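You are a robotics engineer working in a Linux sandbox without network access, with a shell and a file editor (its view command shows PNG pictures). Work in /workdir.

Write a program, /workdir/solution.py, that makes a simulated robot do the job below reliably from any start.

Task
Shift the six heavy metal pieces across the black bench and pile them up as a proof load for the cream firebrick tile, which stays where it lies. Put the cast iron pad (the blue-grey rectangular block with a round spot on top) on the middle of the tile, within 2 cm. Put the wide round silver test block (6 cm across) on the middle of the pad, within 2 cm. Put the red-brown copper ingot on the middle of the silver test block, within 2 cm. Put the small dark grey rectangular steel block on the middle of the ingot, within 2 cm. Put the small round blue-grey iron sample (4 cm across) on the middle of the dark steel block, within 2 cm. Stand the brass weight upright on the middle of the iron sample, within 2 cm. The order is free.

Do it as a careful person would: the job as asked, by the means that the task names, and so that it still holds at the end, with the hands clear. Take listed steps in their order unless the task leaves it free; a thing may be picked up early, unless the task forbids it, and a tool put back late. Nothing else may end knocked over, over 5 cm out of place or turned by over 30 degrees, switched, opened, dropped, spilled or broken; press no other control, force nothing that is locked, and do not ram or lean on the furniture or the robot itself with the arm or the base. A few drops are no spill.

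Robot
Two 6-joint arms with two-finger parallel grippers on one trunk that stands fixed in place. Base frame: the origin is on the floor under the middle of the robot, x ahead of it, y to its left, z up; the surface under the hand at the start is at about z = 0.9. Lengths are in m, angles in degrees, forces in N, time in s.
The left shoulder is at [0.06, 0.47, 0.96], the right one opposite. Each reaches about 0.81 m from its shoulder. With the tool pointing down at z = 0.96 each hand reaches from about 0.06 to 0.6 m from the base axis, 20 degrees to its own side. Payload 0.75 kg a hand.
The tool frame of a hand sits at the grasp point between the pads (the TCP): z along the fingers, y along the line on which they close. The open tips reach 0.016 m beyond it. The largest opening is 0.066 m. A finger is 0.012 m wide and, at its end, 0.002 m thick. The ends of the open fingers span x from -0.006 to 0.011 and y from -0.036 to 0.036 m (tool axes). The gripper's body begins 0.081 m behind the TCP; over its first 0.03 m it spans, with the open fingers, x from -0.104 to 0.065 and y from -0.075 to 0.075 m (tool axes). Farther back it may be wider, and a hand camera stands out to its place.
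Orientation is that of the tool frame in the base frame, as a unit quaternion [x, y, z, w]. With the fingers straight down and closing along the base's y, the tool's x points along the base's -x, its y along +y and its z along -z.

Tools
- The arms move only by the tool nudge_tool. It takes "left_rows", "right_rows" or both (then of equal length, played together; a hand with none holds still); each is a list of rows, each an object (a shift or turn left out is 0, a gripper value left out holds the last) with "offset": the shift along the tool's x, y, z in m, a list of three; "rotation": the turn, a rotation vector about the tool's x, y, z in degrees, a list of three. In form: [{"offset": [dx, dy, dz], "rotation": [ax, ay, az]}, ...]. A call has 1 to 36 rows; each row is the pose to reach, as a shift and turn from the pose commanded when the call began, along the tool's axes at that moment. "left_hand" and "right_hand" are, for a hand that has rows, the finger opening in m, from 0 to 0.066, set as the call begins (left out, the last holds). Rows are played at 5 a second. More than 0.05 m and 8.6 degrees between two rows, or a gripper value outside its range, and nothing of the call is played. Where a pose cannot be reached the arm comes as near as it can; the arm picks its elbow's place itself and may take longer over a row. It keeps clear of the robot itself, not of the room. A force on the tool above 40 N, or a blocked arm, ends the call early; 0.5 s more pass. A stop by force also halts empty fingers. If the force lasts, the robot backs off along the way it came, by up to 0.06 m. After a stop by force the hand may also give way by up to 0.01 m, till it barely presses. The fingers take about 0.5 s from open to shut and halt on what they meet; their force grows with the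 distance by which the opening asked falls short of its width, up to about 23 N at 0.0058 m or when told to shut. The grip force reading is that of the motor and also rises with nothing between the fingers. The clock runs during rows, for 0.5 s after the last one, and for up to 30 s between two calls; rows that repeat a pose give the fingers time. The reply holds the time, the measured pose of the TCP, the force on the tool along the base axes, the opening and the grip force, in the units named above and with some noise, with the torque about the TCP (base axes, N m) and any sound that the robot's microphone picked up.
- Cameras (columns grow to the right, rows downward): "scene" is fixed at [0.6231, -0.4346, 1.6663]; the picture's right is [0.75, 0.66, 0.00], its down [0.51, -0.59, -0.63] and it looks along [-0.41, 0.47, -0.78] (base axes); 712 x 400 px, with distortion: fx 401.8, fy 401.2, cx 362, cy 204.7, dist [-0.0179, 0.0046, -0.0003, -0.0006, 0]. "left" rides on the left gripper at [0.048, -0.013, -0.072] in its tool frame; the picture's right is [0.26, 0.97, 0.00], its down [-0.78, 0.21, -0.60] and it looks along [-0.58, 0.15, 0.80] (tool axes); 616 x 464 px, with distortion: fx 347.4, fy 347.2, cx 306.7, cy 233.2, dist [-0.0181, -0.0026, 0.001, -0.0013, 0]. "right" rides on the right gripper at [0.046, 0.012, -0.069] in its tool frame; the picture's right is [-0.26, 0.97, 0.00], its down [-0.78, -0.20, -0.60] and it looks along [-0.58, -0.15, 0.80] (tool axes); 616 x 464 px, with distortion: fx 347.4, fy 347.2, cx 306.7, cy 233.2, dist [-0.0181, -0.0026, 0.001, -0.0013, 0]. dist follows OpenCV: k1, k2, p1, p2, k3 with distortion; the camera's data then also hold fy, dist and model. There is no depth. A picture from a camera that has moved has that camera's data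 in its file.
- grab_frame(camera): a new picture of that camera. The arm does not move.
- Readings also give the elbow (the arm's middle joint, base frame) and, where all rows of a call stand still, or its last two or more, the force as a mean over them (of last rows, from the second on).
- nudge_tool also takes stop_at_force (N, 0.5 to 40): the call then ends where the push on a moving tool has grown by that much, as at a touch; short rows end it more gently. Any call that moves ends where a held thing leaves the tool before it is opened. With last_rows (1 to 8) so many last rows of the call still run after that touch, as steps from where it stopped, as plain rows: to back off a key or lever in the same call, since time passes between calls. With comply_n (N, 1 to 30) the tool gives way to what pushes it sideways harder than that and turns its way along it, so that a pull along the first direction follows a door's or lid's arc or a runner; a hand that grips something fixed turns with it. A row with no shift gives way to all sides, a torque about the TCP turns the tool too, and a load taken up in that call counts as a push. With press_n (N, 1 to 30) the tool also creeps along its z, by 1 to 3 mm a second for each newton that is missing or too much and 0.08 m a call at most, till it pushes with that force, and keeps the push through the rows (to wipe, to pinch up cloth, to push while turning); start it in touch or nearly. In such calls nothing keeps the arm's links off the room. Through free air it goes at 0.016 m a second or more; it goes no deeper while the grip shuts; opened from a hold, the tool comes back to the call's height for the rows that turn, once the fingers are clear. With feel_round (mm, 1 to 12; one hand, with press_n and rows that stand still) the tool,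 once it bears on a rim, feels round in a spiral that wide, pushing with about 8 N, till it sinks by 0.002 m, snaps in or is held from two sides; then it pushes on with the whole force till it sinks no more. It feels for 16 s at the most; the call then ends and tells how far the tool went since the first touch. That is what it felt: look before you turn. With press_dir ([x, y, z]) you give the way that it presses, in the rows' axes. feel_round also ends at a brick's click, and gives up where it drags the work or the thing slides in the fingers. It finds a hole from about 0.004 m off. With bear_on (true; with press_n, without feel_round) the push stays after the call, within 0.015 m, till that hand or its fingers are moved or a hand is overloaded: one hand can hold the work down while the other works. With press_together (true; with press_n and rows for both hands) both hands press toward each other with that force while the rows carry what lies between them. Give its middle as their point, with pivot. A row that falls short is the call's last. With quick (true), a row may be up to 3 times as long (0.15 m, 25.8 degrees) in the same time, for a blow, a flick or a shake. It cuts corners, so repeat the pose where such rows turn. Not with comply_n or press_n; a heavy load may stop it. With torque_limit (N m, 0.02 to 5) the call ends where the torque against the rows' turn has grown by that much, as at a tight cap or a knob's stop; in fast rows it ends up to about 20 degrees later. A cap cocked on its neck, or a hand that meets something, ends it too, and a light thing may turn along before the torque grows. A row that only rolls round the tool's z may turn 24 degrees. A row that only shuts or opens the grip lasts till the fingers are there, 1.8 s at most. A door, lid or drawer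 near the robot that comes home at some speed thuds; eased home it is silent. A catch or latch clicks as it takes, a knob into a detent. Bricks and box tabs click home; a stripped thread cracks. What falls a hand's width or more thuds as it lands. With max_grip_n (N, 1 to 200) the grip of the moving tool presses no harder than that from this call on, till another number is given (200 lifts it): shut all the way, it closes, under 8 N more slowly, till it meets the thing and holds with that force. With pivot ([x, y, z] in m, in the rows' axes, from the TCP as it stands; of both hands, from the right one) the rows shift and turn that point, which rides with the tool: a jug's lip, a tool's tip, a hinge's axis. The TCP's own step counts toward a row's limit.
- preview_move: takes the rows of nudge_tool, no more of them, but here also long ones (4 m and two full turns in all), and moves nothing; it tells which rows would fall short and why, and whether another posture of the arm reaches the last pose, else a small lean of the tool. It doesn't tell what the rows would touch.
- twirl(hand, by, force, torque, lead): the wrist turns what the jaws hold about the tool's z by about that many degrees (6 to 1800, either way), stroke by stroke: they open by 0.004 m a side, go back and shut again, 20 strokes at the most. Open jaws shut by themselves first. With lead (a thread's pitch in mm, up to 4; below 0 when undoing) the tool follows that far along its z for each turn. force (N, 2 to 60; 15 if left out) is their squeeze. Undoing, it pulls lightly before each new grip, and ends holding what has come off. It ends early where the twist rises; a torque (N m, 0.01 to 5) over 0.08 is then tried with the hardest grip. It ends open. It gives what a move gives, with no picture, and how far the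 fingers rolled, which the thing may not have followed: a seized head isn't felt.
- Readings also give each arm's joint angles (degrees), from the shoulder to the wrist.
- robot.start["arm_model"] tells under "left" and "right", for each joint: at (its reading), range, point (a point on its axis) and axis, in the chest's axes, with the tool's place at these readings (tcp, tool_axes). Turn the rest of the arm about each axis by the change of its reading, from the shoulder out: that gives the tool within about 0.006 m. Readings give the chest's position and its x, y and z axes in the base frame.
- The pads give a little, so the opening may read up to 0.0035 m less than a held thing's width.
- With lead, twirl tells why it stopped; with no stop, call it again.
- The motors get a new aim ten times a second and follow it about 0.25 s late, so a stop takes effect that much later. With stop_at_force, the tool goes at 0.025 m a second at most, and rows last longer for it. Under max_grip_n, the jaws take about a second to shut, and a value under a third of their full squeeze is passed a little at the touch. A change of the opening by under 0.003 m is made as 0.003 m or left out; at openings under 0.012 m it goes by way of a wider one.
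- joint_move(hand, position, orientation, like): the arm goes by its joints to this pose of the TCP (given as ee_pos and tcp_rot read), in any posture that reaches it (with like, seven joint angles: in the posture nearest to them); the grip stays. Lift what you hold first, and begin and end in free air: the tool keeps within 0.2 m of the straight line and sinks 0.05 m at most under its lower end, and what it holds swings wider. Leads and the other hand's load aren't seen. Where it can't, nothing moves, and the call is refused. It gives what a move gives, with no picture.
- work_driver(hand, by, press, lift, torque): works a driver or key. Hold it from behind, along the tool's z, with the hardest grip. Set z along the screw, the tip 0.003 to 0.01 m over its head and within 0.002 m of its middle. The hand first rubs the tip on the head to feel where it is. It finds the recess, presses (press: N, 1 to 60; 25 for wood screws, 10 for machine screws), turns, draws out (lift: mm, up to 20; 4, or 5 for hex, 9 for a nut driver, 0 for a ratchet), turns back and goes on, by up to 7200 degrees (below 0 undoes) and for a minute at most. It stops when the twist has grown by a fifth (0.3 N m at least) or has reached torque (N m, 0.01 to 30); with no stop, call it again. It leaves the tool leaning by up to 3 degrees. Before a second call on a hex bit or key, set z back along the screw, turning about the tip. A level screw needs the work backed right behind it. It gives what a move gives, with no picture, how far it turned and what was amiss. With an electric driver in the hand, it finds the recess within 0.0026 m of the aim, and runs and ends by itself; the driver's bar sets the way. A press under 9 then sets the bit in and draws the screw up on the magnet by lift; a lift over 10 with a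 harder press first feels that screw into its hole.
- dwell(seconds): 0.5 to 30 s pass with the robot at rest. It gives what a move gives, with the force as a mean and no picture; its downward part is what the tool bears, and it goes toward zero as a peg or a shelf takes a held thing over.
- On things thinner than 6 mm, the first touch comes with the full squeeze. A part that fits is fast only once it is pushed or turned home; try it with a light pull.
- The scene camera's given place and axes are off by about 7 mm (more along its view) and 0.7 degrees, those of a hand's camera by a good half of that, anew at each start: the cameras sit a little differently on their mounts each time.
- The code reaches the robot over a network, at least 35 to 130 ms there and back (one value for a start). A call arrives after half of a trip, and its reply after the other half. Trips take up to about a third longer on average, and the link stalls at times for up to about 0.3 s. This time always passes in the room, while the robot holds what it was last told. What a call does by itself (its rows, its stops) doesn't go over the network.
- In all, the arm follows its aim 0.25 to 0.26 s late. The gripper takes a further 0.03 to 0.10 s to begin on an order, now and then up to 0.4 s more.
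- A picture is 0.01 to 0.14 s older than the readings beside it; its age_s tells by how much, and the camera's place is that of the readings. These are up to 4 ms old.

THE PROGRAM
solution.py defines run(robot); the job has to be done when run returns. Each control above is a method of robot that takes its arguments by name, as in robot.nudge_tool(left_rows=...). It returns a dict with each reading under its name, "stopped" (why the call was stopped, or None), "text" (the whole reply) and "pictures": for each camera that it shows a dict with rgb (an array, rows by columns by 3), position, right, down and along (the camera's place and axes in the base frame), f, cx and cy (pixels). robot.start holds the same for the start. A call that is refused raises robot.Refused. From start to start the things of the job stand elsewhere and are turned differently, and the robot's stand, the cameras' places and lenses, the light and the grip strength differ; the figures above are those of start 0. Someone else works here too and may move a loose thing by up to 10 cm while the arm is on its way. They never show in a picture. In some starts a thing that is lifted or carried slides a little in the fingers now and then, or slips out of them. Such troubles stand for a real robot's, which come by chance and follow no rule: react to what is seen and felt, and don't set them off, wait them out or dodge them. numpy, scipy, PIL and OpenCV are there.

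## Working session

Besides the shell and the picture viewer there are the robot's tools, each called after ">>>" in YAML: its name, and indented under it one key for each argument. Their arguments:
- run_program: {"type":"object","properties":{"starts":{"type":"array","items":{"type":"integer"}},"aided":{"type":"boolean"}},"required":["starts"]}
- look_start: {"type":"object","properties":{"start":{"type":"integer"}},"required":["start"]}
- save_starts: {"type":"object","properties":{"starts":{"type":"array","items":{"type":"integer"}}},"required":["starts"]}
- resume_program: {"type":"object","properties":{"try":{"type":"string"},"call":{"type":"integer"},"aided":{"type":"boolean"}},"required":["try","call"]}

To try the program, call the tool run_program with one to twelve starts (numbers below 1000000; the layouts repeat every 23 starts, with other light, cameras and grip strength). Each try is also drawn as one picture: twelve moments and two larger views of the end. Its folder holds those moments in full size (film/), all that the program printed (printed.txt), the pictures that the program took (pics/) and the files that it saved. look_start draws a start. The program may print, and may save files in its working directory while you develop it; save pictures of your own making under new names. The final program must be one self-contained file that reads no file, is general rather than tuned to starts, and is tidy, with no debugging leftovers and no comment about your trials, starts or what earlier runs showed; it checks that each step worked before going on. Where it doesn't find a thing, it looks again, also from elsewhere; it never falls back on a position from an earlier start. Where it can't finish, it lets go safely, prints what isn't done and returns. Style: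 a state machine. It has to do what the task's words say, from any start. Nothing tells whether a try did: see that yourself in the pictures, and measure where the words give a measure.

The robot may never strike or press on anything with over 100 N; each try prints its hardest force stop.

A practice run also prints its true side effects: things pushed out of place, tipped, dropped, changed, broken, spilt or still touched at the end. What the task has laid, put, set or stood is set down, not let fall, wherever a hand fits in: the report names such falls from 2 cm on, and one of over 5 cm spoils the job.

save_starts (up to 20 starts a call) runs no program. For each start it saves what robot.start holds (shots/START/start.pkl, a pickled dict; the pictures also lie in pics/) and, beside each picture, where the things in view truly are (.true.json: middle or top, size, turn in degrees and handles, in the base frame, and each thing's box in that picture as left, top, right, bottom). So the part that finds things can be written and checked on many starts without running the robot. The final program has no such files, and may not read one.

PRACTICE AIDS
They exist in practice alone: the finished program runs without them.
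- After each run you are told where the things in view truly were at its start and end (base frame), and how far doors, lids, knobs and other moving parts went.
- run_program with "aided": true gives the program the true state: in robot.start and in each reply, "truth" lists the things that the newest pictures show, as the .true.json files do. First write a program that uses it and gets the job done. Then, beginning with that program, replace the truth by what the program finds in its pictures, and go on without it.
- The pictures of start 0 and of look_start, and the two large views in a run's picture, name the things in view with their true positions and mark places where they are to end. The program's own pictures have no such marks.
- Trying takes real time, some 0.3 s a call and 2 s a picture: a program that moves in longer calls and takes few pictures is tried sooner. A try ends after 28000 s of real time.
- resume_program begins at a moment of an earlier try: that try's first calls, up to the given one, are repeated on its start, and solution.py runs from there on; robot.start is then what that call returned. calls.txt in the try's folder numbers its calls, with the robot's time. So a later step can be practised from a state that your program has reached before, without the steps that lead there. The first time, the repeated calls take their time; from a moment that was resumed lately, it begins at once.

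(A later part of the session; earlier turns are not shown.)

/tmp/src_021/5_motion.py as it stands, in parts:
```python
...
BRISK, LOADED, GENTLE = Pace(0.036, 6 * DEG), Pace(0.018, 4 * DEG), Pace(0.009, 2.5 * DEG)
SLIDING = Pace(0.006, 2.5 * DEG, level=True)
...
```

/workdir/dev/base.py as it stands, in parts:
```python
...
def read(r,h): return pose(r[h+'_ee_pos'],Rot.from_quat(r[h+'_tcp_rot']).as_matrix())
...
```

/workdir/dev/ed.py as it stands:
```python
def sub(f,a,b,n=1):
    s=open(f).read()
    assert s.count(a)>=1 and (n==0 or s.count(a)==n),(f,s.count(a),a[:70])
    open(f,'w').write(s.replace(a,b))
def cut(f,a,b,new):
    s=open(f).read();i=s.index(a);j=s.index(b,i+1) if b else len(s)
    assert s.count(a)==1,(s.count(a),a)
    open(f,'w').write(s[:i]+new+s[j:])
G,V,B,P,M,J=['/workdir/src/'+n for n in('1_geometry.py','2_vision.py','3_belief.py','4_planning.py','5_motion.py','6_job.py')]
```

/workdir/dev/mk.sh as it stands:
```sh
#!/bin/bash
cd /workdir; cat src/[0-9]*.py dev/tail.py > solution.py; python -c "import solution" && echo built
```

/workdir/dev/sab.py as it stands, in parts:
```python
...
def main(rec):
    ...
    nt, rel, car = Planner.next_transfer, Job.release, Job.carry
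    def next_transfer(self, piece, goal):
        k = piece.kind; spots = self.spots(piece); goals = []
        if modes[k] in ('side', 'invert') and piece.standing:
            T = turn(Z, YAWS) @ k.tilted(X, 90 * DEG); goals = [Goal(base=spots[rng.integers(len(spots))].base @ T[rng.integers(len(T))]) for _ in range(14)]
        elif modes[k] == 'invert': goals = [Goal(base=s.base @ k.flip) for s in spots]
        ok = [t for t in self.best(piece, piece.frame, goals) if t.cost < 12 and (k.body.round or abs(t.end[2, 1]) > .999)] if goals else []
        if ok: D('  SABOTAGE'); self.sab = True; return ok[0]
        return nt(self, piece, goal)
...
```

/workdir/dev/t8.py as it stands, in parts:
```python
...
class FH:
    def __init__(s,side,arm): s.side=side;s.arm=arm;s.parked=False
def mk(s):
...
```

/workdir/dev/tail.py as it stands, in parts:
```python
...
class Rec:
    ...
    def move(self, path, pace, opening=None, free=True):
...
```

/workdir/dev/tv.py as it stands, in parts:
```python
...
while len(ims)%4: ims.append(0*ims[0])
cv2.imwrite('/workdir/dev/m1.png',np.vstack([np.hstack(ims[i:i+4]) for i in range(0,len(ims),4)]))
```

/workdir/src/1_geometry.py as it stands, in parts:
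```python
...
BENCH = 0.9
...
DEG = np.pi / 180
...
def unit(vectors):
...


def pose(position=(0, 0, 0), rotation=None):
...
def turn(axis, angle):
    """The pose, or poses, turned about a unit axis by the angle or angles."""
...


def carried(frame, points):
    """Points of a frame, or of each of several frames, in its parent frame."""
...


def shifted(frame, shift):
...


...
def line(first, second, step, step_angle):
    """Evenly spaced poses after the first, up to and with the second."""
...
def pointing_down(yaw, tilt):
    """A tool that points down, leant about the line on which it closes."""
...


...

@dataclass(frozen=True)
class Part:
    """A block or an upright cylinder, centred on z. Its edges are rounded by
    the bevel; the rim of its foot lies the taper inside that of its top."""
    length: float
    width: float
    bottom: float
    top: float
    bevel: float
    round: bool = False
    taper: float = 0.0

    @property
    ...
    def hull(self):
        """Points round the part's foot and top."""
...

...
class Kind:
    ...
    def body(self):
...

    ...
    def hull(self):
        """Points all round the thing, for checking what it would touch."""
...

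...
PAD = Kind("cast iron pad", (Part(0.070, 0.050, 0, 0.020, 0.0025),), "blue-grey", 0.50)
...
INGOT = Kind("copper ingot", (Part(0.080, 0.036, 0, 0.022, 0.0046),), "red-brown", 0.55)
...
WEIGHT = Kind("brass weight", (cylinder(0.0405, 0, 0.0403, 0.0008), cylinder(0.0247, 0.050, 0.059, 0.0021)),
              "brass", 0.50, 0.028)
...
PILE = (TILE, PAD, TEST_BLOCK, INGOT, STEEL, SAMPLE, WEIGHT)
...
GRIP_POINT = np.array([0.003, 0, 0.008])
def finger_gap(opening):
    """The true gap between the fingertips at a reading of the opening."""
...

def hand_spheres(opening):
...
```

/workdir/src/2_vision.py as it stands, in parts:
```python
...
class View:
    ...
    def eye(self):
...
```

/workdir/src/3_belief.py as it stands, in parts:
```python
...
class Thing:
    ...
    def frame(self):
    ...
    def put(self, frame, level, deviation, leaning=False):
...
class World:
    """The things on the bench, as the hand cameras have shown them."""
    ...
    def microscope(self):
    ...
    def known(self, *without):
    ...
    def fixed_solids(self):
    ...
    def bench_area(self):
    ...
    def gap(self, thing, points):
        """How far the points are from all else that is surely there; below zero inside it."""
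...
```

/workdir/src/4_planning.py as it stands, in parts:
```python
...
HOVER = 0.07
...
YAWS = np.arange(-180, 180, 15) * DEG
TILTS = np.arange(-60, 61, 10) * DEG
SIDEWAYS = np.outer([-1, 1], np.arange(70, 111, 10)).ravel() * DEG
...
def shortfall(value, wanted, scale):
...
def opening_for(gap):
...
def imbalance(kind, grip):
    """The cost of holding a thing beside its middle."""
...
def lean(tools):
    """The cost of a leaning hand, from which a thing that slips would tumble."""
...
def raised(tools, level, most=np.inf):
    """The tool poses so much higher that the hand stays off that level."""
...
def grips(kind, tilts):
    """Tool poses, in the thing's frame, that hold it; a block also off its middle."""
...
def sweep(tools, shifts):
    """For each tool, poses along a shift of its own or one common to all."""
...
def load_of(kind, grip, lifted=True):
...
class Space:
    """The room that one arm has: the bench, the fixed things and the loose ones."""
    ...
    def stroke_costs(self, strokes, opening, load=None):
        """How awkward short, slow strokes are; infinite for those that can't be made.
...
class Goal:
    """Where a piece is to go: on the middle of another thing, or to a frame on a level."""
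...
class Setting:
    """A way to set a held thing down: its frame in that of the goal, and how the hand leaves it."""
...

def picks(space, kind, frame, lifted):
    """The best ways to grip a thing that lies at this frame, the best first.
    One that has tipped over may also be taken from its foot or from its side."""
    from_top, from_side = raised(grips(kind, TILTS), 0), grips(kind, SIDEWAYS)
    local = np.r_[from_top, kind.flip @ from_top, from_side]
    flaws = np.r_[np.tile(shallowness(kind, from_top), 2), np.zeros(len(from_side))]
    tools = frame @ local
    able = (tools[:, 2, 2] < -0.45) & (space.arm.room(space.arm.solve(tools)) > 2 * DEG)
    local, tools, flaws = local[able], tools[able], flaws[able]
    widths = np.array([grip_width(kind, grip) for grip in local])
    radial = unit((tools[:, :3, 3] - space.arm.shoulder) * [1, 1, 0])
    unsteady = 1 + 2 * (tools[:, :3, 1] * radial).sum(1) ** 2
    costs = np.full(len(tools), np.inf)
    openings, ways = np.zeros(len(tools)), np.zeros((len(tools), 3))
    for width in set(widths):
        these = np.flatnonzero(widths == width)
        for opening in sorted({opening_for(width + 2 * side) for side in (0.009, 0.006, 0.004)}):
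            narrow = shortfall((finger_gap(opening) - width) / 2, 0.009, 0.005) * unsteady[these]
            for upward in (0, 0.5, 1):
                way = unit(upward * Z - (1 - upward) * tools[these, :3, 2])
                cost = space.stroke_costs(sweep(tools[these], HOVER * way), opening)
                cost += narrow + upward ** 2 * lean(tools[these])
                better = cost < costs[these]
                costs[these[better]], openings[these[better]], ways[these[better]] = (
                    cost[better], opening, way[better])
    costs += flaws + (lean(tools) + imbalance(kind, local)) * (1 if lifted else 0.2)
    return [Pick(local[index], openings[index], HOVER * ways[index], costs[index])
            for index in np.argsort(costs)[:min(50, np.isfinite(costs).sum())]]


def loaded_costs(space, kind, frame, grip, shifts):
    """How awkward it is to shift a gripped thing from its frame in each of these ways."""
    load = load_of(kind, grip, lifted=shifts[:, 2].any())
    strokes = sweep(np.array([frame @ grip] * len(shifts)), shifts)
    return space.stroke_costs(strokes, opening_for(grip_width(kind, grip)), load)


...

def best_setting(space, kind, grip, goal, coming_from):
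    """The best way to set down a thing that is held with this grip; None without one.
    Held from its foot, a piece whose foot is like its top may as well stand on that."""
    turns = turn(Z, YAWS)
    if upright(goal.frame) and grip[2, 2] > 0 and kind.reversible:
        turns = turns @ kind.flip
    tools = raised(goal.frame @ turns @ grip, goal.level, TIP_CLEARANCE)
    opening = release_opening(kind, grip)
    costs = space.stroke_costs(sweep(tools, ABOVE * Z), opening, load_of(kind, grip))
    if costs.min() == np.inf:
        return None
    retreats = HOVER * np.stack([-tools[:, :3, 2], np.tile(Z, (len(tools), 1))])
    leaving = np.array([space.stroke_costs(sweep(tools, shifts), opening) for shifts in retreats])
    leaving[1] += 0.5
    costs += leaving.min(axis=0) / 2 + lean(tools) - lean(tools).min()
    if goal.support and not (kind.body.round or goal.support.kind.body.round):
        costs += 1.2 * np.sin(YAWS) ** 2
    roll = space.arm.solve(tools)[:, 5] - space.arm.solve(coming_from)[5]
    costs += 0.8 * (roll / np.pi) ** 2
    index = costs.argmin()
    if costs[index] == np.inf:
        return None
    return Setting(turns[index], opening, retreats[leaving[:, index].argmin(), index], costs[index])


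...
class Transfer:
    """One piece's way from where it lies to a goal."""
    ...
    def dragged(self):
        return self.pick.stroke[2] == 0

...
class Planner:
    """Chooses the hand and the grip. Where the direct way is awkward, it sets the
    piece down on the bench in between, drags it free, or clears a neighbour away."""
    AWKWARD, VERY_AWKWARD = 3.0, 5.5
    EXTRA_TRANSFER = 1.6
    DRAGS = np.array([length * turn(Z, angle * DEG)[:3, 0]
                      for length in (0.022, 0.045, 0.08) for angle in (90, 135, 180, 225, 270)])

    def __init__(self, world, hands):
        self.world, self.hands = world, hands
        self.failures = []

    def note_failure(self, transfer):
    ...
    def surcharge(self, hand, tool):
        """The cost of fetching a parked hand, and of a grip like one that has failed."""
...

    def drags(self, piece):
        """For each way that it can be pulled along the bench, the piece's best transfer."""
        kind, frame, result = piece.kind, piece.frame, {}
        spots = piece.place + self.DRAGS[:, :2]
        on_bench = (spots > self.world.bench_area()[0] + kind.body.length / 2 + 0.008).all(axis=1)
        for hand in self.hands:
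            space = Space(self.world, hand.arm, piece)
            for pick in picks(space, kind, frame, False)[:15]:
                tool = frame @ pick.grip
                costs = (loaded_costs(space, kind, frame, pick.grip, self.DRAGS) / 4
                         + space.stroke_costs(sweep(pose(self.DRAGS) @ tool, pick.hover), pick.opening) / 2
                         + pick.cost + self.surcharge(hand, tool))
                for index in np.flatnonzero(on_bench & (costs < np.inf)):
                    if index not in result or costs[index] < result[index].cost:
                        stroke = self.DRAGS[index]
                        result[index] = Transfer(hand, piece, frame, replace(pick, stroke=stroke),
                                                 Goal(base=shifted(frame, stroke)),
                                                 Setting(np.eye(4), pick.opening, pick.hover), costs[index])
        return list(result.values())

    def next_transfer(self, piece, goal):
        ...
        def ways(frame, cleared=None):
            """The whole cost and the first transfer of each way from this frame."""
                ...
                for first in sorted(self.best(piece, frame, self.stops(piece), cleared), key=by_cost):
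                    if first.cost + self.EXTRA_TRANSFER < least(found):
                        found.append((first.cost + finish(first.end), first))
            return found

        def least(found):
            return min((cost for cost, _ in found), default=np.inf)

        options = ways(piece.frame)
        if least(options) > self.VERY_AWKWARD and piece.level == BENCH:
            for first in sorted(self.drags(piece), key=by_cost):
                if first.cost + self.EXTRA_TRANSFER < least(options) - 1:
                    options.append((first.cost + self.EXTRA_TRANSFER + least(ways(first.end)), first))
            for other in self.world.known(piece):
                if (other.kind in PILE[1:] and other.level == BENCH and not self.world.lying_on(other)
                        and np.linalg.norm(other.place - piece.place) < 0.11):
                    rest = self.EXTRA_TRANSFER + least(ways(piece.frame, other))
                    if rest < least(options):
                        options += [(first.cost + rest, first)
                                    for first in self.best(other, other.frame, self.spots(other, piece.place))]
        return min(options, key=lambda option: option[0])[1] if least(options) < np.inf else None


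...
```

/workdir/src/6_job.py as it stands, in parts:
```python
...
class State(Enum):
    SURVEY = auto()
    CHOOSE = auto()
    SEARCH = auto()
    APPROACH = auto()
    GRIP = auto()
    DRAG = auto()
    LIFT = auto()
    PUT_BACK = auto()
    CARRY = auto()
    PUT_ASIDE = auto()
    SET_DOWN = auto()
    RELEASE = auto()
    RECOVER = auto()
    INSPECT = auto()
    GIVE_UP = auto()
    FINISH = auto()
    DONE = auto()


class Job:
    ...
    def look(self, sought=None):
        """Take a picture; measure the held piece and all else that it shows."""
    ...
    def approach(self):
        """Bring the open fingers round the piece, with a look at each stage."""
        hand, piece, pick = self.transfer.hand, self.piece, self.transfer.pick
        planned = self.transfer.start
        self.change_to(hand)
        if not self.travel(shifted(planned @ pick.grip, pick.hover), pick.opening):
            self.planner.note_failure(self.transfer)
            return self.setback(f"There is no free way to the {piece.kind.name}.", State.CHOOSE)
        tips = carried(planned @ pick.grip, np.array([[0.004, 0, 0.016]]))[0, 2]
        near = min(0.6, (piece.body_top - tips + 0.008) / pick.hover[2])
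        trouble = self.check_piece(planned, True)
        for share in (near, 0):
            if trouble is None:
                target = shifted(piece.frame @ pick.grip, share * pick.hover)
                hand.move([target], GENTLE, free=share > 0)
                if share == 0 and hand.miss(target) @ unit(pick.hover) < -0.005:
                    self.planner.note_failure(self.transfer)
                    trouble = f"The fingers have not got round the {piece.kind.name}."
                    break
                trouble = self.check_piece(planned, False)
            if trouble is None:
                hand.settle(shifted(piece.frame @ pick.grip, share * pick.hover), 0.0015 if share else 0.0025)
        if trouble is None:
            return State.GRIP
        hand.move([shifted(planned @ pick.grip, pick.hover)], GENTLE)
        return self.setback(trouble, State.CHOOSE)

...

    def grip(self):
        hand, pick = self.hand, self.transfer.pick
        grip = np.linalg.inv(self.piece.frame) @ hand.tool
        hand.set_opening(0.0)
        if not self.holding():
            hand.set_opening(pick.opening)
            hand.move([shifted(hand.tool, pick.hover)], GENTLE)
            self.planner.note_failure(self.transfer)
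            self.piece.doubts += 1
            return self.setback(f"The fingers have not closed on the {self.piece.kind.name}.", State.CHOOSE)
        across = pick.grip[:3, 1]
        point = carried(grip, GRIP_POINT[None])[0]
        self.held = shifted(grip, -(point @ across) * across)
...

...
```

>>> resume_program:
  try: "022_start37"
  call: 76

```text
start 37: the program ran to its end; ended at 192 s after 33 calls; force stops 1, the hardest at 40 N; side effects: none; picture: runs/023_start37/film.png
truly, at the start (base frame, m): cast iron pad middle [0.399, -0.083, 0.91], turned -90.0 degrees; firebrick tile middle [0.309, -0.047, 0.916], turned 97.0 degrees; hardness test block middle [0.32, 0.074, 0.907], turned -167.0 degrees; copper ingot sample middle [0.486, -0.22, 0.911], turned -90.0 degrees; steel block middle [0.341, 0.173, 0.912], turned 154.0 degrees; spark sample middle [0.353, 0.238, 0.909], turned 12.0 degrees; brass weight middle [0.538, -0.079, 0.929], turned 64.0 degrees; metallurgical microscope photo button middle [0.384, 0.098, 0.946], slid to -0.0 (shut 0.0, open 0.004); microscope lamp knob middle [0.379, 0.16, 0.94], turned to 0.0 degrees (shut 0.0, open 120.0); metallurgical microscope power switch middle [0.385, 0.05, 0.941], turned to -0.0 degrees (shut 0.0, open 24.0); focus knob middle [0.46, 0.01, 0.948], turned to 0.0 degrees (shut 0.0, open 270.0); specimen mount middle [0.32, 0.302, 0.91], turned -110.0 degrees; objective turret middle [0.617, 0.108, 1.017], turned to 0.0 degrees (shut 0.0, open 120.0); specimen dryer heat switch middle [0.455, 0.42, 0.943], turned to -0.0 degrees (shut 0.0, open 24.0); dishes drawer middle [0.515, 0.07, 0.764], slid to 0.0 (shut 0.0, open 0.44); specimen dryer power switch middle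 [0.455, 0.47, 0.943], turned to -0.0 degrees (shut 0.0, open 24.0)
truly, at the end (base frame, m): cast iron pad middle [0.38, -0.058, 0.91], turned -91.0 degrees; firebrick tile middle [0.305, -0.047, 0.916], turned 93.0 degrees; hardness test block middle [0.32, 0.074, 0.907], turned -167.0 degrees; copper ingot sample middle [0.486, -0.22, 0.911], turned -90.0 degrees; steel block middle [0.341, 0.173, 0.912], turned 154.0 degrees; spark sample middle [0.353, 0.238, 0.909], turned 12.0 degrees; brass weight middle [0.538, -0.079, 0.929], turned 64.0 degrees; metallurgical microscope power switch middle [0.385, 0.05, 0.941], turned to -0.0 degrees (shut 0.0, open 24.0); focus knob middle [0.46, 0.01, 0.948], turned to 0.0 degrees (shut 0.0, open 270.0); metallurgical microscope photo button middle [0.384, 0.098, 0.946], slid to -0.0 (shut 0.0, open 0.004); microscope lamp knob middle [0.379, 0.16, 0.94], turned to 0.0 degrees (shut 0.0, open 120.0); dishes drawer middle [0.515, 0.07, 0.764], slid to 0.0 (shut 0.0, open 0.44); objective turret middle [0.617, 0.108, 1.017], turned to 0.0 degrees (shut 0.0, open 120.0); specimen dryer power switch middle [0.455, 0.47, 0.943], turned to -0.0 degrees (shut 0.0, open 24.0); ultrasonic bath power switch middle [0.444, 0.597, 0.945], turned to -0.0 degrees (shut 0.0, open 24.0); specimen dryer heat switch middle [0.455, 0.42, 0.943], turned to -0.0 degrees (shut 0.0, open 24.0)
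truly, parts that move: metallurgical microscope photo button slides from 0 (shut) to 4 (open) mm: -0 at the start, -0 to -0 on the way, -0 at the end; microscope lamp knob turns from 0 (shut) to 120 (open) degrees: 0 at the start, 0 to 0 on the way, 0 at the end; metallurgical microscope power switch turns from 0 (shut) to 24 (open) degrees: -0 at the start, -0 to -0 on the way, -0 at the end; focus knob turns from 0 (shut) to 270 (open) degrees: 0 at the start, 0 to 0 on the way, 0 at the end; objective turret turns from 0 (shut) to 120 (open) degrees: 0 at the start, 0 to 0 on the way, 0 at the end; specimen dryer heat switch turns from 0 (shut) to 24 (open) degrees: -0 at the start, -0 to -0 on the way, -0 at the end; dishes drawer slides from 0 (shut) to 440 (open) mm: 0 at the start, 0 to 0 on the way, 0 at the end; specimen dryer power switch turns from 0 (shut) to 24 (open) degrees: -0 at the start, -0 to -0 on the way, -0 at the end
self.joints; pr(self, tools, idle, opening, free)
                          ~~^^^^^^^^^^^^^^^^^^^^^^^^^^^^^^^^^^
  File "solution.py", line 1853, in follow
    self.send(commands + commands[-1:], opening)
    ~~~~~~~~~^^^^^^^^^^^^^^^^^^^^^^^^^^^^^^^^^^^
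  File "solution.py", line 1818, in send
    self.nudge(commands[index:index + MOST_ROWS], opening)
    ~~~~~~~~~~^^^^^^^^^^^^^^^^^^^^^^^^^^^^^^^^^^^^^^^^^^^^
  File "solution.py", line 1838, in nudge
    raise Halted(reply["stopped"] or "the pose is out of reach")
<run_path>.Halted: stopped in row 8 (right hand): the force on the tool passed its limit at 40 N (the readings are from after the stop); the commanded pose is now the measured one
```

```bash
cd /workdir; grep -v "^  File\|^    " runs/023_start37/trace.txt | cut -c1-150 | head -40
```

```text
  move r 2 to [376.6 -49.9 975. ] miss [ 1.8 -0.1  3.9] ang 1.5
  look#17 casp:S1.2 
  move r 1 to [376.6 -49.9 939. ] miss [ 2.2 -2.4 -3.3] ang 0.5
  move r 1 to [376.6 -49.9 939. ] miss [ 1.9 -2.   0.5] ang 0.6
  move r 1 to [376.6 -49.9 939. ] miss [ 1.4 -1.9 -0.2] ang 0.8
  move r 1 to [376.6 -49.9 939. ] miss [ 1.6 -1.4 -1.5] ang 0.9
  move r 1 to [376.6 -49.9 939. ] miss [ 2.  -0.9 -0.3] ang 0.8
  move r 1 to [376.6 -49.9 929. ] miss [ 1.  -1.1 -7. ] ang 1.4
force [3.8, 13.1, 19.1]
Traceback (most recent call last):
<run_path>.Halted: stopped in row 8 (right hand): the force on the tool passed its limit at 40 N (the readings are from after the stop); the commanded
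```

```bash
cd /workdir; export OMP_NUM_THREADS=1 OPENBLAS_NUM_THREADS=1; cat dev/t8.py; cat dev/ld.py
```

```text
exec(open('dev/ld.py').read())
class FH:
    def __init__(s,side,arm): s.side=side;s.arm=arm;s.parked=False
def mk(s):
    st=pickle.load(open(f'shots/{s}/start.pkl','rb'));th={}
    for k in(s,s+23):
        if k<40: th.update(truth(k))
    w=World()
    if 'microscope lamp knob' in th: o=np.array(th['microscope lamp knob']['centre'][:2])+[.011,-.05]
    else: o=np.array(th['focus knob']['centre'][:2])+[-.07,.1]
    w.kalman.mean[w.microscope_slot]=o;w.microscope_known=True
    for nm,k in TN.items():
        if nm in th: w.things[k].put(pose(th[nm]['centre'])@turn(Z,th[nm]['yaw']*DEG),BENCH,0.001)
    return st,w,{h:Arm(st['arm_model'][h],np.array(st['chest position'])) for h in('right','left')}
def desc(T): return 'y%.0f t%.0f'%(np.arctan2(-T[0,1],T[1,1])/DEG,np.arcsin(-T[2,0])/DEG)
def slant(g): return np.arccos(np.clip(-g[2,2],-1,1))
if __name__=='__main__':
  only=[a for a in sys.argv[1:] if not a.isdigit()]
  for s in [int(a) for a in sys.argv[1:] if a.isdigit()]:
    st,w,arms=mk(s);o='%2d'%s;t0=time.time();pl=Planner(w,[FH(h,a) for h,a in arms.items()])
    for sup,k in zip(PILE,PILE[1:]):
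        if only and k.name.split()[-1][:3] not in only and k.name[:3] not in only: g=Goal(w.things[sup]).frame;w.things[k].put(g,g[2,3],.001);continue
        t=w.things[k];goal=Goal(w.things[sup])
        for it in range(5):
            tr=pl.next_transfer(t,goal) if t.known else None
            if tr is None: o+=' | %s NONE'%k.name;t.put(goal.frame,goal.support.top,.001);break
            p=tr.pick;kk=tr.piece.kind;sp=Space(w,tr.hand.arm);rest=pose((.235,1.06*tr.hand.arm.shoulder[1],1.15))@pointing_down(0,0)
            T=tr.piece.frame@p.grip
            r1=sp.route(rest,shifted(T,p.hover),p.opening)
            r2=tr.dragged or Space(w,tr.hand.arm,tr.piece).route(shifted(T,p.stroke),shifted(tr.end@p.grip,.04*Z),opening_for(grip_width(kk,p.grip)),load_of(kk,p.grip))
            o+=(' | ' if it==0 else ' ')+'%s %s %.1f'%(kk.name.split()[-1][:3] if kk is not STEEL else 'ste',tr.hand.side[0],tr.cost)
            if slant(p.grip)>15*DEG: o+=' t%.0f'%(slant(p.grip)/DEG)
            if imbalance(kk,p.grip)>.5: o+=' i%.0f'%imbalance(kk,p.grip)
            b=tr.hand.arm.solve(np.array([T,shifted(T,p.hover),tr.end@p.grip]))[:,2].min()/DEG
            if b<57: o+=' B%.0f'%b
            gs=[-sum(tr.hand.arm.torques(tr.hand.arm.solve(x),kk.mass))[1] for x in(T,tr.end@p.grip)]
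            if max(gs)>10: o+=' G%.1f/%.1f'%tuple(gs)
            if r1 is None: o+=' NOROUTE1'
            if r2 is None: o+=' NOROUTE2'
            f=tr.end;tr.piece.put(f,tr.goal.level,.001)
            for h in pl.hands: h.parked=h is not tr.hand
            if tr.goal.support: break
            o+=' DRAG%s>'%(1000*p.stroke[:2]).round() if tr.dragged else ' >'
    print(o,'%.0fs'%(time.time()-t0),flush=True)
import pickle,time,sys,glob,json
for f in sorted(glob.glob('/workdir/src/[0-9]*.py')): exec(compile(open(f).read(),f,'exec'))
np.set_printoptions(suppress=True,precision=4,linewidth=200)
TN={'cast iron pad':PAD,'firebrick tile':TILE,'hardness test block':TEST_BLOCK,'copper ingot sample':INGOT,'steel block':STEEL,'spark sample':SAMPLE,'brass weight':WEIGHT,'specimen mount':MOUNT}
def rd(r,h): return pose(r[h+'_ee_pos'],Rotation.from_quat(r[h+'_tcp_rot']).as_matrix())
def truth(s):
    th={}
    for c in('scene','left','right'):
        for t in json.load(open(f'/workdir/shots/{s}/pics/000_{c}.true.json'))['things']: th[t['name']]=t
    return th
```

```bash
cd /workdir; export OMP_NUM_THREADS=1 OPENBLAS_NUM_THREADS=1; python - <<'EOF'
exec(open('dev/ed.py').read())
sub(P,'''    from_top, from_side = raised(grips(kind, TILTS), 0), grips(kind, SIDEWAYS)
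''','''    from_top, from_side = raised(grips(kind, TILTS), 0), grips(kind, SIDEWAYS)
    from_top = from_top[carried(from_top, GRIP_POINT[None])[:, 0, 2] < kind.body.top + 0.002]
''')
EOF
cat > /tmp/a.py <<'EOF'
import sys;sys.argv=['x'];__name__='m'
exec(open('/workdir/dev/t8.py').read())
np.set_printoptions(precision=0)
for s in range(23):
    st,w,arms=mk(s);m=w.microscope[:2];o='%2d mic %s'%(s,1000*m)
    gaps=[]
    for k,t in w.things.items():
        if not t.known: o+=' ?';continue
        o+=' %s%s'%(k.name.split()[-1][:2],'(%.0f,%.0f)'%tuple(1000*(t.place-m)))
        gaps.append(1000*w.gap(t,carried(t.frame,k.hull())))
    print(o,np.array(gaps))
EOF
python /tmp/a.py
```

```text
 0 mic [390. 110.] ti(-69,-179) pa(22,-303) bl(-87,-42) in(115,-285) bl(-97,41) sa(-96,117) we(189,-205) mo(-70,185) [37. 41. 24. 49. 24. 22. 37. 33.]
 1 mic [390.  60.] ti(-71,-177) pa(-68,-315) bl(-90,-32) in(127,-356) bl(-61,49) sa(-34,110) we(97,-245) mo(-70,198) [38. 28. 34. 51. 11. 16. 51. 55.]
 2 mic [390. 110.] ti(-54,-235) pa(-41,-381) bl(-34,-110) in(85,-392) bl(-34,39) sa(-93,58) we(186,-367) mo(-29,120) [44. 35.  8. 63.  0. 18. 63. 17.]
 3 mic [390. 110.] ti(-62,-225) pa(58,-354) bl(-46,-110) in(51,-258) bl(-54,-18) sa(-101,42) we(141,-290) mo(-41,120) [27. 21. 16. 21. 16. 22. 38. 24.]
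 4 mic [390. 160.] ti(-35,-249) pa(-11,-405) bl(-54,-135) in(65,-384) bl(-82,-51) sa(-69,52) we(147,-268) mo(-36,120) [42. 33. 31. 33. 38. 23. 58. 24.]
 5 mic [440.  60.] ti(-34,-174) pa(-51,-299) bl(-46,-58) in(81,-253) bl(-87,50) sa(-54,134) we(165,-216) mo(-70,198) [26. 31. 11. 46. 38. 26. 46. 26.]
 6 mic [440. 110.] ti(-65,-227) pa(-10,-352) bl(-42,-107) in(85,-339) bl(-49,-16) sa(-84,68) we(164,-283) mo(-70,143) [24. 38. 14. 42. 18. 36. 41. 36.]
 7 mic [390. 110.] ti(-63,-178) pa(-5,-379) bl(-50,-18) in(181,-316) bl(-97,72) sa(-93,150) we(59,-172) mo(-70,224) [ 38.  99.  15. 127.  26.  22.  34.  37.]
 8 mic [390.  60.] ti(-74,-254) pa(-8,-387) bl(-97,-75) in(70,-323) bl(-101,50) sa(-30,40) we(46,-234) mo(-25,120) [35. 35. 54. 29. 24.  7. 29. 15.]
 9 mic [390. 160.] ti(-60,-265) pa(-46,-389) bl(-76,-122) in(32,-365) bl(-90,43) sa(-95,-30) we(133,-275) mo(-30,120) [20. 35. 41. 21. 31. 31. 63. 18.]
10 mic [440.  60.] ti(-33,-156) pa(-23,-368) bl(-95,-52) in(125,-322) bl(-44,18) sa(-82,104) we(104,-183) mo(-70,199) [ 23. 105.  16.  78.   3.  39.  45.  56.]
11 mic [440.  60.] ti(-49,-196) pa(-54,-348) bl(-90,-61) in(4,-385) bl(-30,95) sa(-98,110) we(39,-178) mo(-70,181) [24. 15. 37. 15.  9. 26. 24. 36.]
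12 mic [390. 210.] ti(-41,-195) pa(30,-358) bl(-46,-75) in(121,-308) bl(-34,5) sa(-97,46) we(176,-181) mo(-70,151) [21. 48. 11. 48. 10. 31. 66. 55.]
13 mic [390. 160.] ti(-58,-174) pa(-54,-298) bl(-75,-60) in(89,-384) bl(-45,6) sa(-54,104) we(119,-266) mo(-70,170) [23. 18. 21. 58. 11. 26. 58. 28.]
14 mic [390. 110.] ti(-81,-157) pa(9,-193) bl(-70,-36) in(96,-330) bl(-49,63) sa(-37,128) we(148,-189) mo(-70,192) [20. 19. 27. 62.  1. 23. 54. 32.]
15 mic [440.  60.] ti(-59,-159) pa(-45,-354) bl(-81,-31) in(51,-226) bl(-89,72) sa(-46,144) we(167,-231) mo(-70,214) [32. 53. 38. 28. 33. 25. 78. 34.]
16 mic [390. 110.] ti(-67,-133) pa(-64,-359) bl(-37,-36) in(-3,-306) bl(-38,57) sa(-92,145) we(169,-187) mo(-70,209) [14. 18.  7. 18.  0. 28. 63. 27.]
17 mic [390.  60.] ti(-38,-143) pa(-9,-291) bl(-55,-28) in(132,-387) bl(-33,56) sa(-31,132) we(153,-211) mo(-70,206) [19. 34. 17. 98.  0. 21. 73. 44.]
18 mic [390. 110.] ti(-75,-246) pa(-33,-374) bl(-78,-152) in(23,-399) bl(-75,-55) sa(-94,29) we(24,-228) mo(-70,95) [23. 13. 26. 13. 37. 30. 23. 27.]
19 mic [390.  60.] ti(-79,-146) pa(-12,-308) bl(-75,-31) in(87,-265) bl(-51,44) sa(-51,119) we(79,-180) mo(-70,199) [25. 56. 16. 25.  5. 24. 25. 42.]
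20 mic [440. 160.] ti(-37,-214) pa(-9,-401) bl(-42,-110) in(175,-366) bl(-97,-43) sa(-53,23) we(145,-189) mo(-37,120) [ 20.  69.  16. 116.  28.  13.  52.  24.]
21 mic [490. 110.] ti(-32,-201) pa(-48,-340) bl(-87,-78) in(104,-344) bl(-40,-5) sa(-39,73) we(184,-286) mo(-70,142) [37. 51. 27. 44. 11.  7. 42. 36.]
22 mic [490. 110.] ti(-62,-194) pa(-59,-315) bl(-35,-85) in(38,-346) bl(-36,2) sa(-55,82) we(105,-218) mo(-70,155) [21. 31.  5. 54.  7. 17. 64. 34.]
```

```bash
cd /workdir; export OMP_NUM_THREADS=1 OPENBLAS_NUM_THREADS=1; cat > dev/t9.py <<'EOF'
# planner on synthetic layouts: python dev/t9.py seeds...
src=open('/workdir/dev/t8.py').read();head,body=src.split("if __name__=='__main__':")
exec(head);mk0=mk;REAL=[mk0(s) for s in range(23)]
def mk(s):
    r=np.random.default_rng(s);st,w0,arms=REAL[r.integers(23)]
    w=World();w.kalman.mean[w.microscope_slot]=w0.microscope[:2];w.microscope_known=True
    while True:
        for t in w.things.values(): t.known=False
        for k,t in w.things.items():
            for _ in range(200):
                o=REAL[r.integers(23)][1];ot=o.things[k]
                p=ot.place-o.microscope[:2]+w.microscope[:2]+r.uniform(-.015,.015,2)
                f=pose([*p,BENCH])@turn(Z,-np.pi/2 if k in(PAD,INGOT) else r.uniform(-3.14,3.14))
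                h=carried(f,k.hull());w.microscope_known=False;g=w.gap(t,h);w.microscope_known=True
                if ot.known and g>.012 and w.gap(t,h)>0 and h[:,0].min()>w.microscope[0]-.125 and np.linalg.norm(p-[.06,-.47])<.62 or k is not None and ot.known and g>.012 and w.gap(t,h)>0 and h[:,0].min()>w.microscope[0]-.125 and k not in(WEIGHT,INGOT): t.put(f,BENCH,.001);break
        if all(t.known for t in w.things.values()): return st,w,arms
if __name__=='__main__': exec('if True:'+body)
EOF
(timeout 560 python dev/t9.py $(seq 0 59) > /tmp/o1 2>&1 & timeout 560 python dev/t9.py $(seq 60 119) > /tmp/o2 2>&1; wait); cat /tmp/o1 /tmp/o2 | wc -l; cat /tmp/o1 /tmp/o2 | grep -E "NONE|NOROUTE| [1-9][0-9]+\.[0-9]( |$)" | grep -E "NONE|NOROUTE|[rl] [1-9][0-9]+\." | cut -c1-260
```

```text
52
 4 | pad r 0.4 | blo r 3.0 t30 | ing r 4.8 t50 G10.9/9.1 | steel block NONE | sam l 0.6 > sam r 1.8 t30 | wei r 1.7 t30 G10.7/7.9 8s
 5 | pad r 0.1 | blo r 3.8 t40 DRAG[-32. -32.]> blo r 1.9 t20 | ing r 30.3 t60 i3 B33 G11.7/11.0 DRAG[-32.  32.]> ing r 4.7 t50 B49 G11.0/9.3 DRAG[-80.   0.]> ing r 0.2 | ste l 2.1 t30 i1 DRAG[-32. -32.]> ste r 4.0 t40 G10.1/5.5 | sam l 0.6 > sam r 3.0 t40 | w
15 | pad r 1.9 t30 | blo l 6.7 t50 | ing r 3.2 t40 G10.5/10.0 | ste l 11.5 t50 i5 B48 DRAG[-45.   0.]> ste l 5.8 t50 B56 | sam l 4.6 t40 > sam r 4.5 t50 | wei r 2.6 t40 48s
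18 | pad r 0.4 | blo r 4.1 t40 G10.3/6.8 | ing r 1.7 t50 B55 G11.3/10.4 DRAG[-45.   0.]> ing r 1.6 t30 G10.6/8.8 | ste l 1.9 t30 > ste r 1.9 t30 | sam l 1.3 t20 > sam r 1.9 t30 | wei r 17.1 t50 B49 G11.0/8.1 21s
71 | cast iron pad NONE | blo r 4.4 t40 G10.2/8.7 | ing r 1.6 t30 G9.5/10.1 | ste l 8.5 t50 B57 G6.0/10.2 | sam l 1.9 t30 > sam r 3.4 t40 | wei r 2.7 t40 30s
73 | pad r 0.3 | blo r 5.4 t40 | ing r 0.2 | ste l 10.9 t40 B56 | sam l 0.2 > sam r 1.9 t30 | wei r 1.8 t30 G10.7/7.4 19s
76 | pad r 0.2 | blo l 10.0 t40 | ing r 0.8 B57 | ste l 6.2 t40 | sam l 0.2 > sam r 1.9 t30 | wei r 2.5 t30 B57 G10.6/7.7 18s
84 | pad r 1.8 t20 | silver test block NONE | ing r 0.7 t20 | ste l 5.4 t50 | sam l 4.7 t50 | wei r 2.4 t30 G10.7/8.4 7s
```

```bash
cd /workdir; export OMP_NUM_THREADS=1 OPENBLAS_NUM_THREADS=1; cat > dev/t9d.py <<'EOF'
import sys;seeds=list(map(int,sys.argv[1:]));__name__='m'
exec(open('/workdir/dev/t9.py').read())
ims=[]
for s in seeds:
    st,w,arms=mk(s);im=np.full((420,800,3),255,np.uint8);m=w.microscope
    px=lambda p:np.c_[400-(p[:,1]-m[1]+.1)*1000,290-(p[:,0]-m[0])*1000].astype(np.int32)
    g=np.mgrid[-.13:.29:.002,-.5:.3:.002].reshape(2,-1).T+m[:2]
    for z,c in((.10,(225,225,225)),(.045,(170,170,170)),(.01,(110,110,110))):
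        P=np.c_[g,np.full(len(g),BENCH+z)];ins=np.any([(P@so[:,:3].T+so[:,3]).max(1)<0 for so in w.fixed_solids()],0)
        for q in px(P[ins]): cv2.rectangle(im,tuple(q.tolist()),tuple((q+1).tolist()),c,-1)
    cv2.line(im,(0,290+118),(800,290+118),(0,0,0))
    for k,t in w.things.items():
        cv2.polylines(im,[cv2.convexHull(px(carried(t.frame,k.hull())))],True,(200,0,0),1);cv2.putText(im,k.name[:3]+k.name.split()[-1][0],tuple((px(t.frame[None,:3,3])[0]-[16,-4]).tolist()),0,.45,(0,0,200),1)
    cv2.putText(im,'%d mic %s'%(s,m[:2].round(2)),(5,20),0,.6,(0,0,0),1);ims.append(im)
while len(ims)%2: ims.append(0*im)
cv2.imwrite('/workdir/dev/m1.png',np.vstack([np.hstack(ims[i:i+2]) for i in range(0,len(ims),2)]))
EOF
python dev/t9d.py 4 71 84 18
```

```text
(no output)
```

View /workdir/dev/m1.png

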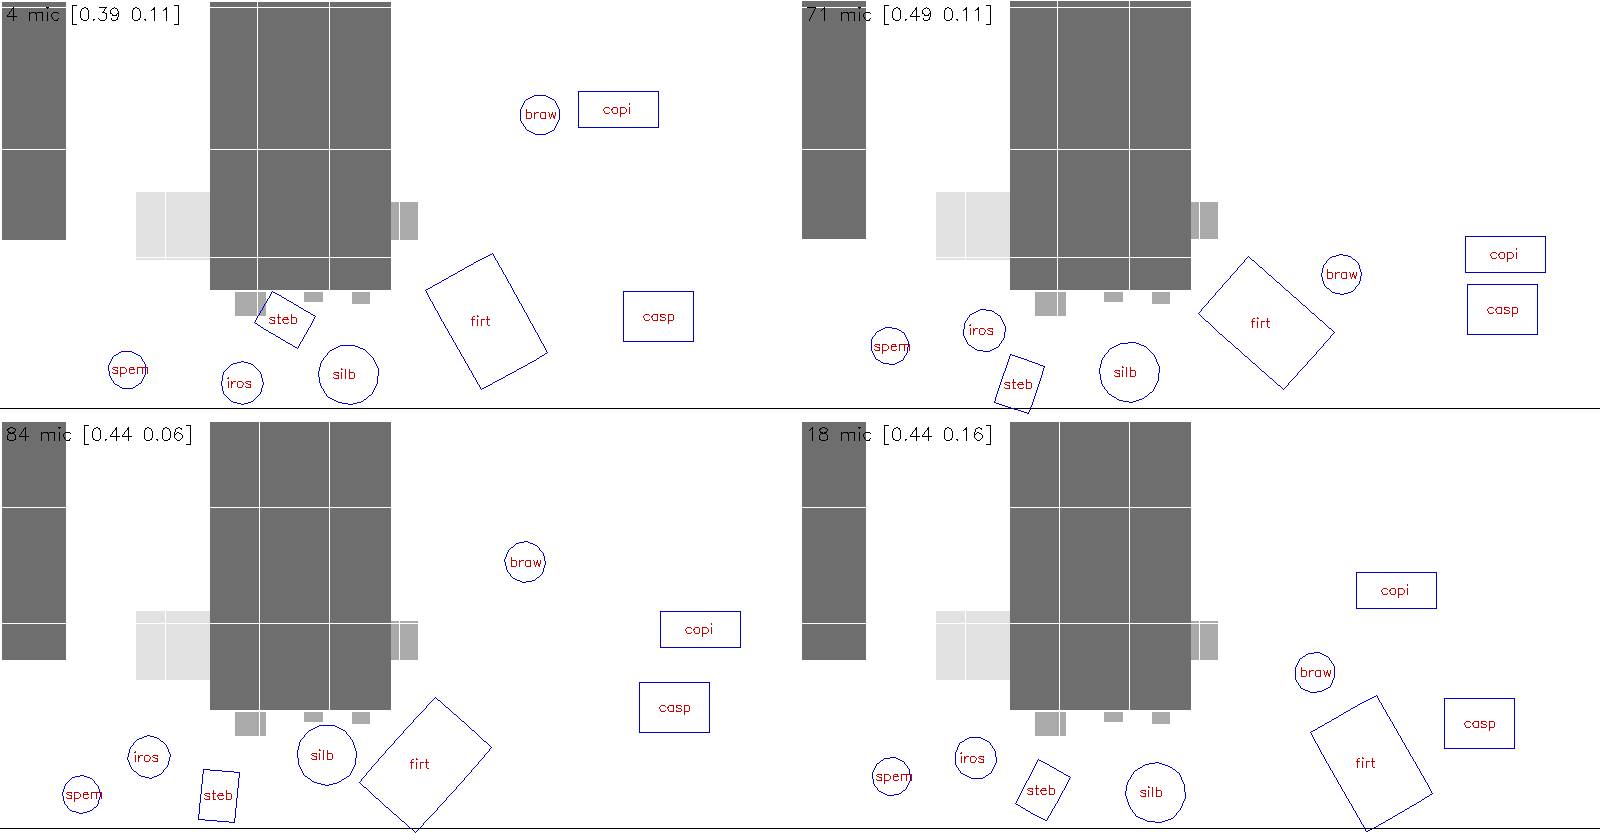

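```bash
cd /workdir; export OMP_NUM_THREADS=1 OPENBLAS_NUM_THREADS=1; python - <<'EOF'
exec(open('dev/ed.py').read())
cut(P,'@dataclass\nclass Pick:','@dataclass\nclass Setting:','''@dataclass
class Pick:
    """A way to grip a thing, or to push it. The hand comes from the hover and goes on by the stroke."""
    grip: np.ndarray
    opening: float
    hover: np.ndarray
    cost: float
    stroke: np.ndarray = None
    pushing: bool = False


''')
sub(P,'''def picks(space, kind, frame, lifted):''','''def entries(space, tools, opening):
    """For each tool pose, the cost and the hover of the best straight way in."""
    upward = np.array([0, 0.5, 1])[:, None, None]
    hovers = HOVER * unit(upward * Z - (1 - upward) * tools[:, :3, 2])
    costs = [space.stroke_costs(sweep(tools, hover), opening) for hover in hovers] + upward[:, 0] ** 2 * lean(tools)
    return costs.min(axis=0), hovers[costs.argmin(axis=0), np.arange(len(tools))]


def picks(space, kind, frame, lifted):''')
cut(P,'''    openings, ways = np.zeros(len(tools)), np.zeros((len(tools), 3))''','def loaded_costs(','''    openings, hovers = np.zeros(len(tools)), np.zeros((len(tools), 3))
    for width in set(widths):
        these = np.flatnonzero(widths == width)
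        for opening in sorted({opening_for(width + 2 * side) for side in (0.009, 0.006, 0.004)}):
            cost, hover = entries(space, tools[these], opening)
            cost += shortfall((finger_gap(opening) - width) / 2, 0.009, 0.005) * unsteady[these]
            better = cost < costs[these]
            costs[these[better]], openings[these[better]], hovers[these[better]] = cost[better], opening, hover[better]
    costs += flaws + (lean(tools) + imbalance(kind, local)) * (1 if lifted else 0.2)
    return [Pick(local[index], openings[index], hovers[index], costs[index])
            for index in np.argsort(costs)[:min(50, np.isfinite(costs).sum())]]


''')
sub(P,'''def best_setting(''','''def pulls(space, kind, frame):
    """The ways to grip a thing and drag it along the bench."""
    strokes = np.array([length * turn(Z, angle * DEG)[:3, 0]
                        for length in (0.022, 0.045, 0.08) for angle in (90, 135, 180, 225, 270)])
    for pick in picks(space, kind, frame, False)[:15]:
        costs = (loaded_costs(space, kind, frame, pick.grip, strokes) / 4
                 + space.stroke_costs(sweep(pose(strokes) @ frame @ pick.grip, pick.hover), pick.opening) / 2)
        yield from (replace(pick, cost=pick.cost + cost, stroke=stroke) for cost, stroke in zip(costs, strokes))


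def pushes(space, kind, frame):
    """The ways to push a standing thing along the bench with the edges of both fingers."""
    opening = opening_for(0.45 * kind.body.width)
    spheres = hand_spheres(opening)
    tools = raised(pointing_down(np.array([[0], [np.pi]]), TILTS).reshape(-1, 4, 4), 0.002)
    centres = carried(tools, spheres[:, :3])
    low = centres[..., 2] - spheres[:, 3] < kind.height + 0.003
    tools = shifted(tools, np.outer(np.where(low, centres[..., 0] + spheres[:, 3], -1).max(axis=1), -X))
    for way in turn(Z, YAWS[::2] if kind.body.round else YAWS[::6]):
        ahead = way[:3, 0]
        local = shifted(way @ tools, ((kind.hull() @ ahead).min() - 0.003) * ahead)
        costs, hovers = entries(space, frame @ local, opening)
        for index, length in product(np.argsort(costs)[:4], (0.03, 0.055, 0.09)):
            tool, stroke = frame @ local[index], length * frame[:3, :3] @ ahead
            cost = (space.stroke_costs(sweep(tool[None], stroke), opening, load_of(kind, local[index], False)) / 4
                    + space.stroke_costs(sweep(shifted(tool, stroke)[None], hovers[index]), opening) / 2)
            yield Pick(local[index], opening, hovers[index], costs[index] + cost[0], stroke, pushing=True)


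def best_setting(''')
cut(P,'''    piece down on the bench in between, drags it free''','''    def __init__(self, world, hands):''','''    piece down on the bench in between, slides it free, or clears a neighbour away."""
    AWKWARD, VERY_AWKWARD, HOPELESS = 3.0, 5.5, 12.0
    EXTRA_TRANSFER = 1.6

''')
cut(P,'    def drags(self, piece):','    def next_transfer(','''    def slides(self, piece, means):
        """For each stroke along the bench by these means, the piece's best transfer."""
        kind, frame, result = piece.kind, piece.frame, {}
        least = self.world.bench_area()[0] + kind.body.length / 2 + 0.008
        for hand in self.hands:
            for pick in means(Space(self.world, hand.arm, piece), kind, frame):
                key, cost = pick.stroke.tobytes(), pick.cost + self.surcharge(hand, frame @ pick.grip)
                to_beat = result[key].cost if key in result else np.inf
                if cost < to_beat and (piece.place + pick.stroke[:2] > least).all():
                    result[key] = Transfer(hand, piece, frame, pick, Goal(base=shifted(frame, pick.stroke)),
                                           Setting(np.eye(4), pick.opening, pick.hover), cost)
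        return sorted(result.values(), key=by_cost)

''')
cut(P,'''        options = ways(piece.frame)''','''            for other in self.world.known(piece):
                if (other.kind in PILE[1:]''','''        def consider(slides):
            for first in slides:
                if first.cost + self.EXTRA_TRANSFER < least(options) - 1:
                    options.append((first.cost + self.EXTRA_TRANSFER + least(ways(first.end)), first))

        options = ways(piece.frame)
        if least(options) > self.VERY_AWKWARD and piece.level == BENCH:
            consider(self.slides(piece, pulls))
''')
sub(P,'''        return min(options, key=lambda option: option[0])[1] if''','''        if least(options) > self.HOPELESS and piece.level == BENCH and piece.standing:
            consider(self.slides(piece, pushes))
        return min(options, key=lambda option: option[0])[1] if''')
sub(P,"return self.pick.stroke[2] == 0","return abs(self.pick.stroke[2]) < 0.001")
sub(J,"    GRIP = auto()\n","    PUSH = auto()\n    GRIP = auto()\n")
sub(J,'''            return State.GRIP
''','''            return State.PUSH if pick.pushing else State.GRIP
''')
sub(J,'''    def grip(self):
''','''    def push(self):
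        hand, piece, pick = self.hand, self.piece, self.transfer.pick
        self.planner.note_failure(self.transfer)
        piece.put(shifted(piece.frame, pick.stroke), piece.level, 0.006)
        piece.doubts = 1
        hand.move([shifted(hand.tool, pick.stroke + 0.003 * unit(pick.stroke))], SLIDING, free=False)
        hand.move([shifted(hand.tool, pick.hover - 0.006 * unit(pick.stroke))], GENTLE)
        self.look()
        return State.CHOOSE

    def grip(self):
''')
sub('/workdir/dev/t8.py',"o+=' DRAG%s>'%(1000*p.stroke[:2]).round()","o+=' %s%s>'%('PUSH' if p.pushing else 'DRAG',(1000*p.stroke[:2]).round())")
EOF
bash dev/mk.sh; (python dev/t9.py 4 71 > /tmp/o1 2>&1 & python dev/t9.py 84 18 > /tmp/o2 2>&1; wait); cat /tmp/o1 /tmp/o2
```

```text
built
 4 | pad r 0.4 | blo r 3.0 t30 | ing r 4.8 t50 G10.9/9.1 | steel block NONE | sam l 0.6 > sam r 1.8 t30 | wei r 1.7 t30 G10.7/7.9 10s
71 | pad r 0.4 t30 i162 PUSH[-0. 90.]> pad r 1.7 t30 G8.9/10.1 | blo r 4.4 t40 G10.2/8.7 | ing r 1.6 t30 G9.5/10.1 | ste l 8.5 t50 B57 G6.0/10.2 | sam l 1.9 t30 > sam r 3.4 t40 | wei r 2.7 t40 30s
84 | pad r 1.8 t20 | silver test block NONE | ing r 0.7 t20 | ste l 5.4 t50 | sam l 4.7 t50 | wei r 2.4 t30 G10.7/8.4 8s
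18 | pad r 0.4 | blo r 4.1 t40 G10.3/6.8 | ing r 1.7 t50 B55 G11.3/10.4 DRAG[-45.   0.]> ing r 1.6 t30 G10.6/8.8 | ste l 1.9 t30 > ste r 1.9 t30 | sam l 1.3 t20 > sam r 1.9 t30 | wei r 17.1 t50 B49 G11.0/8.1 23s
```

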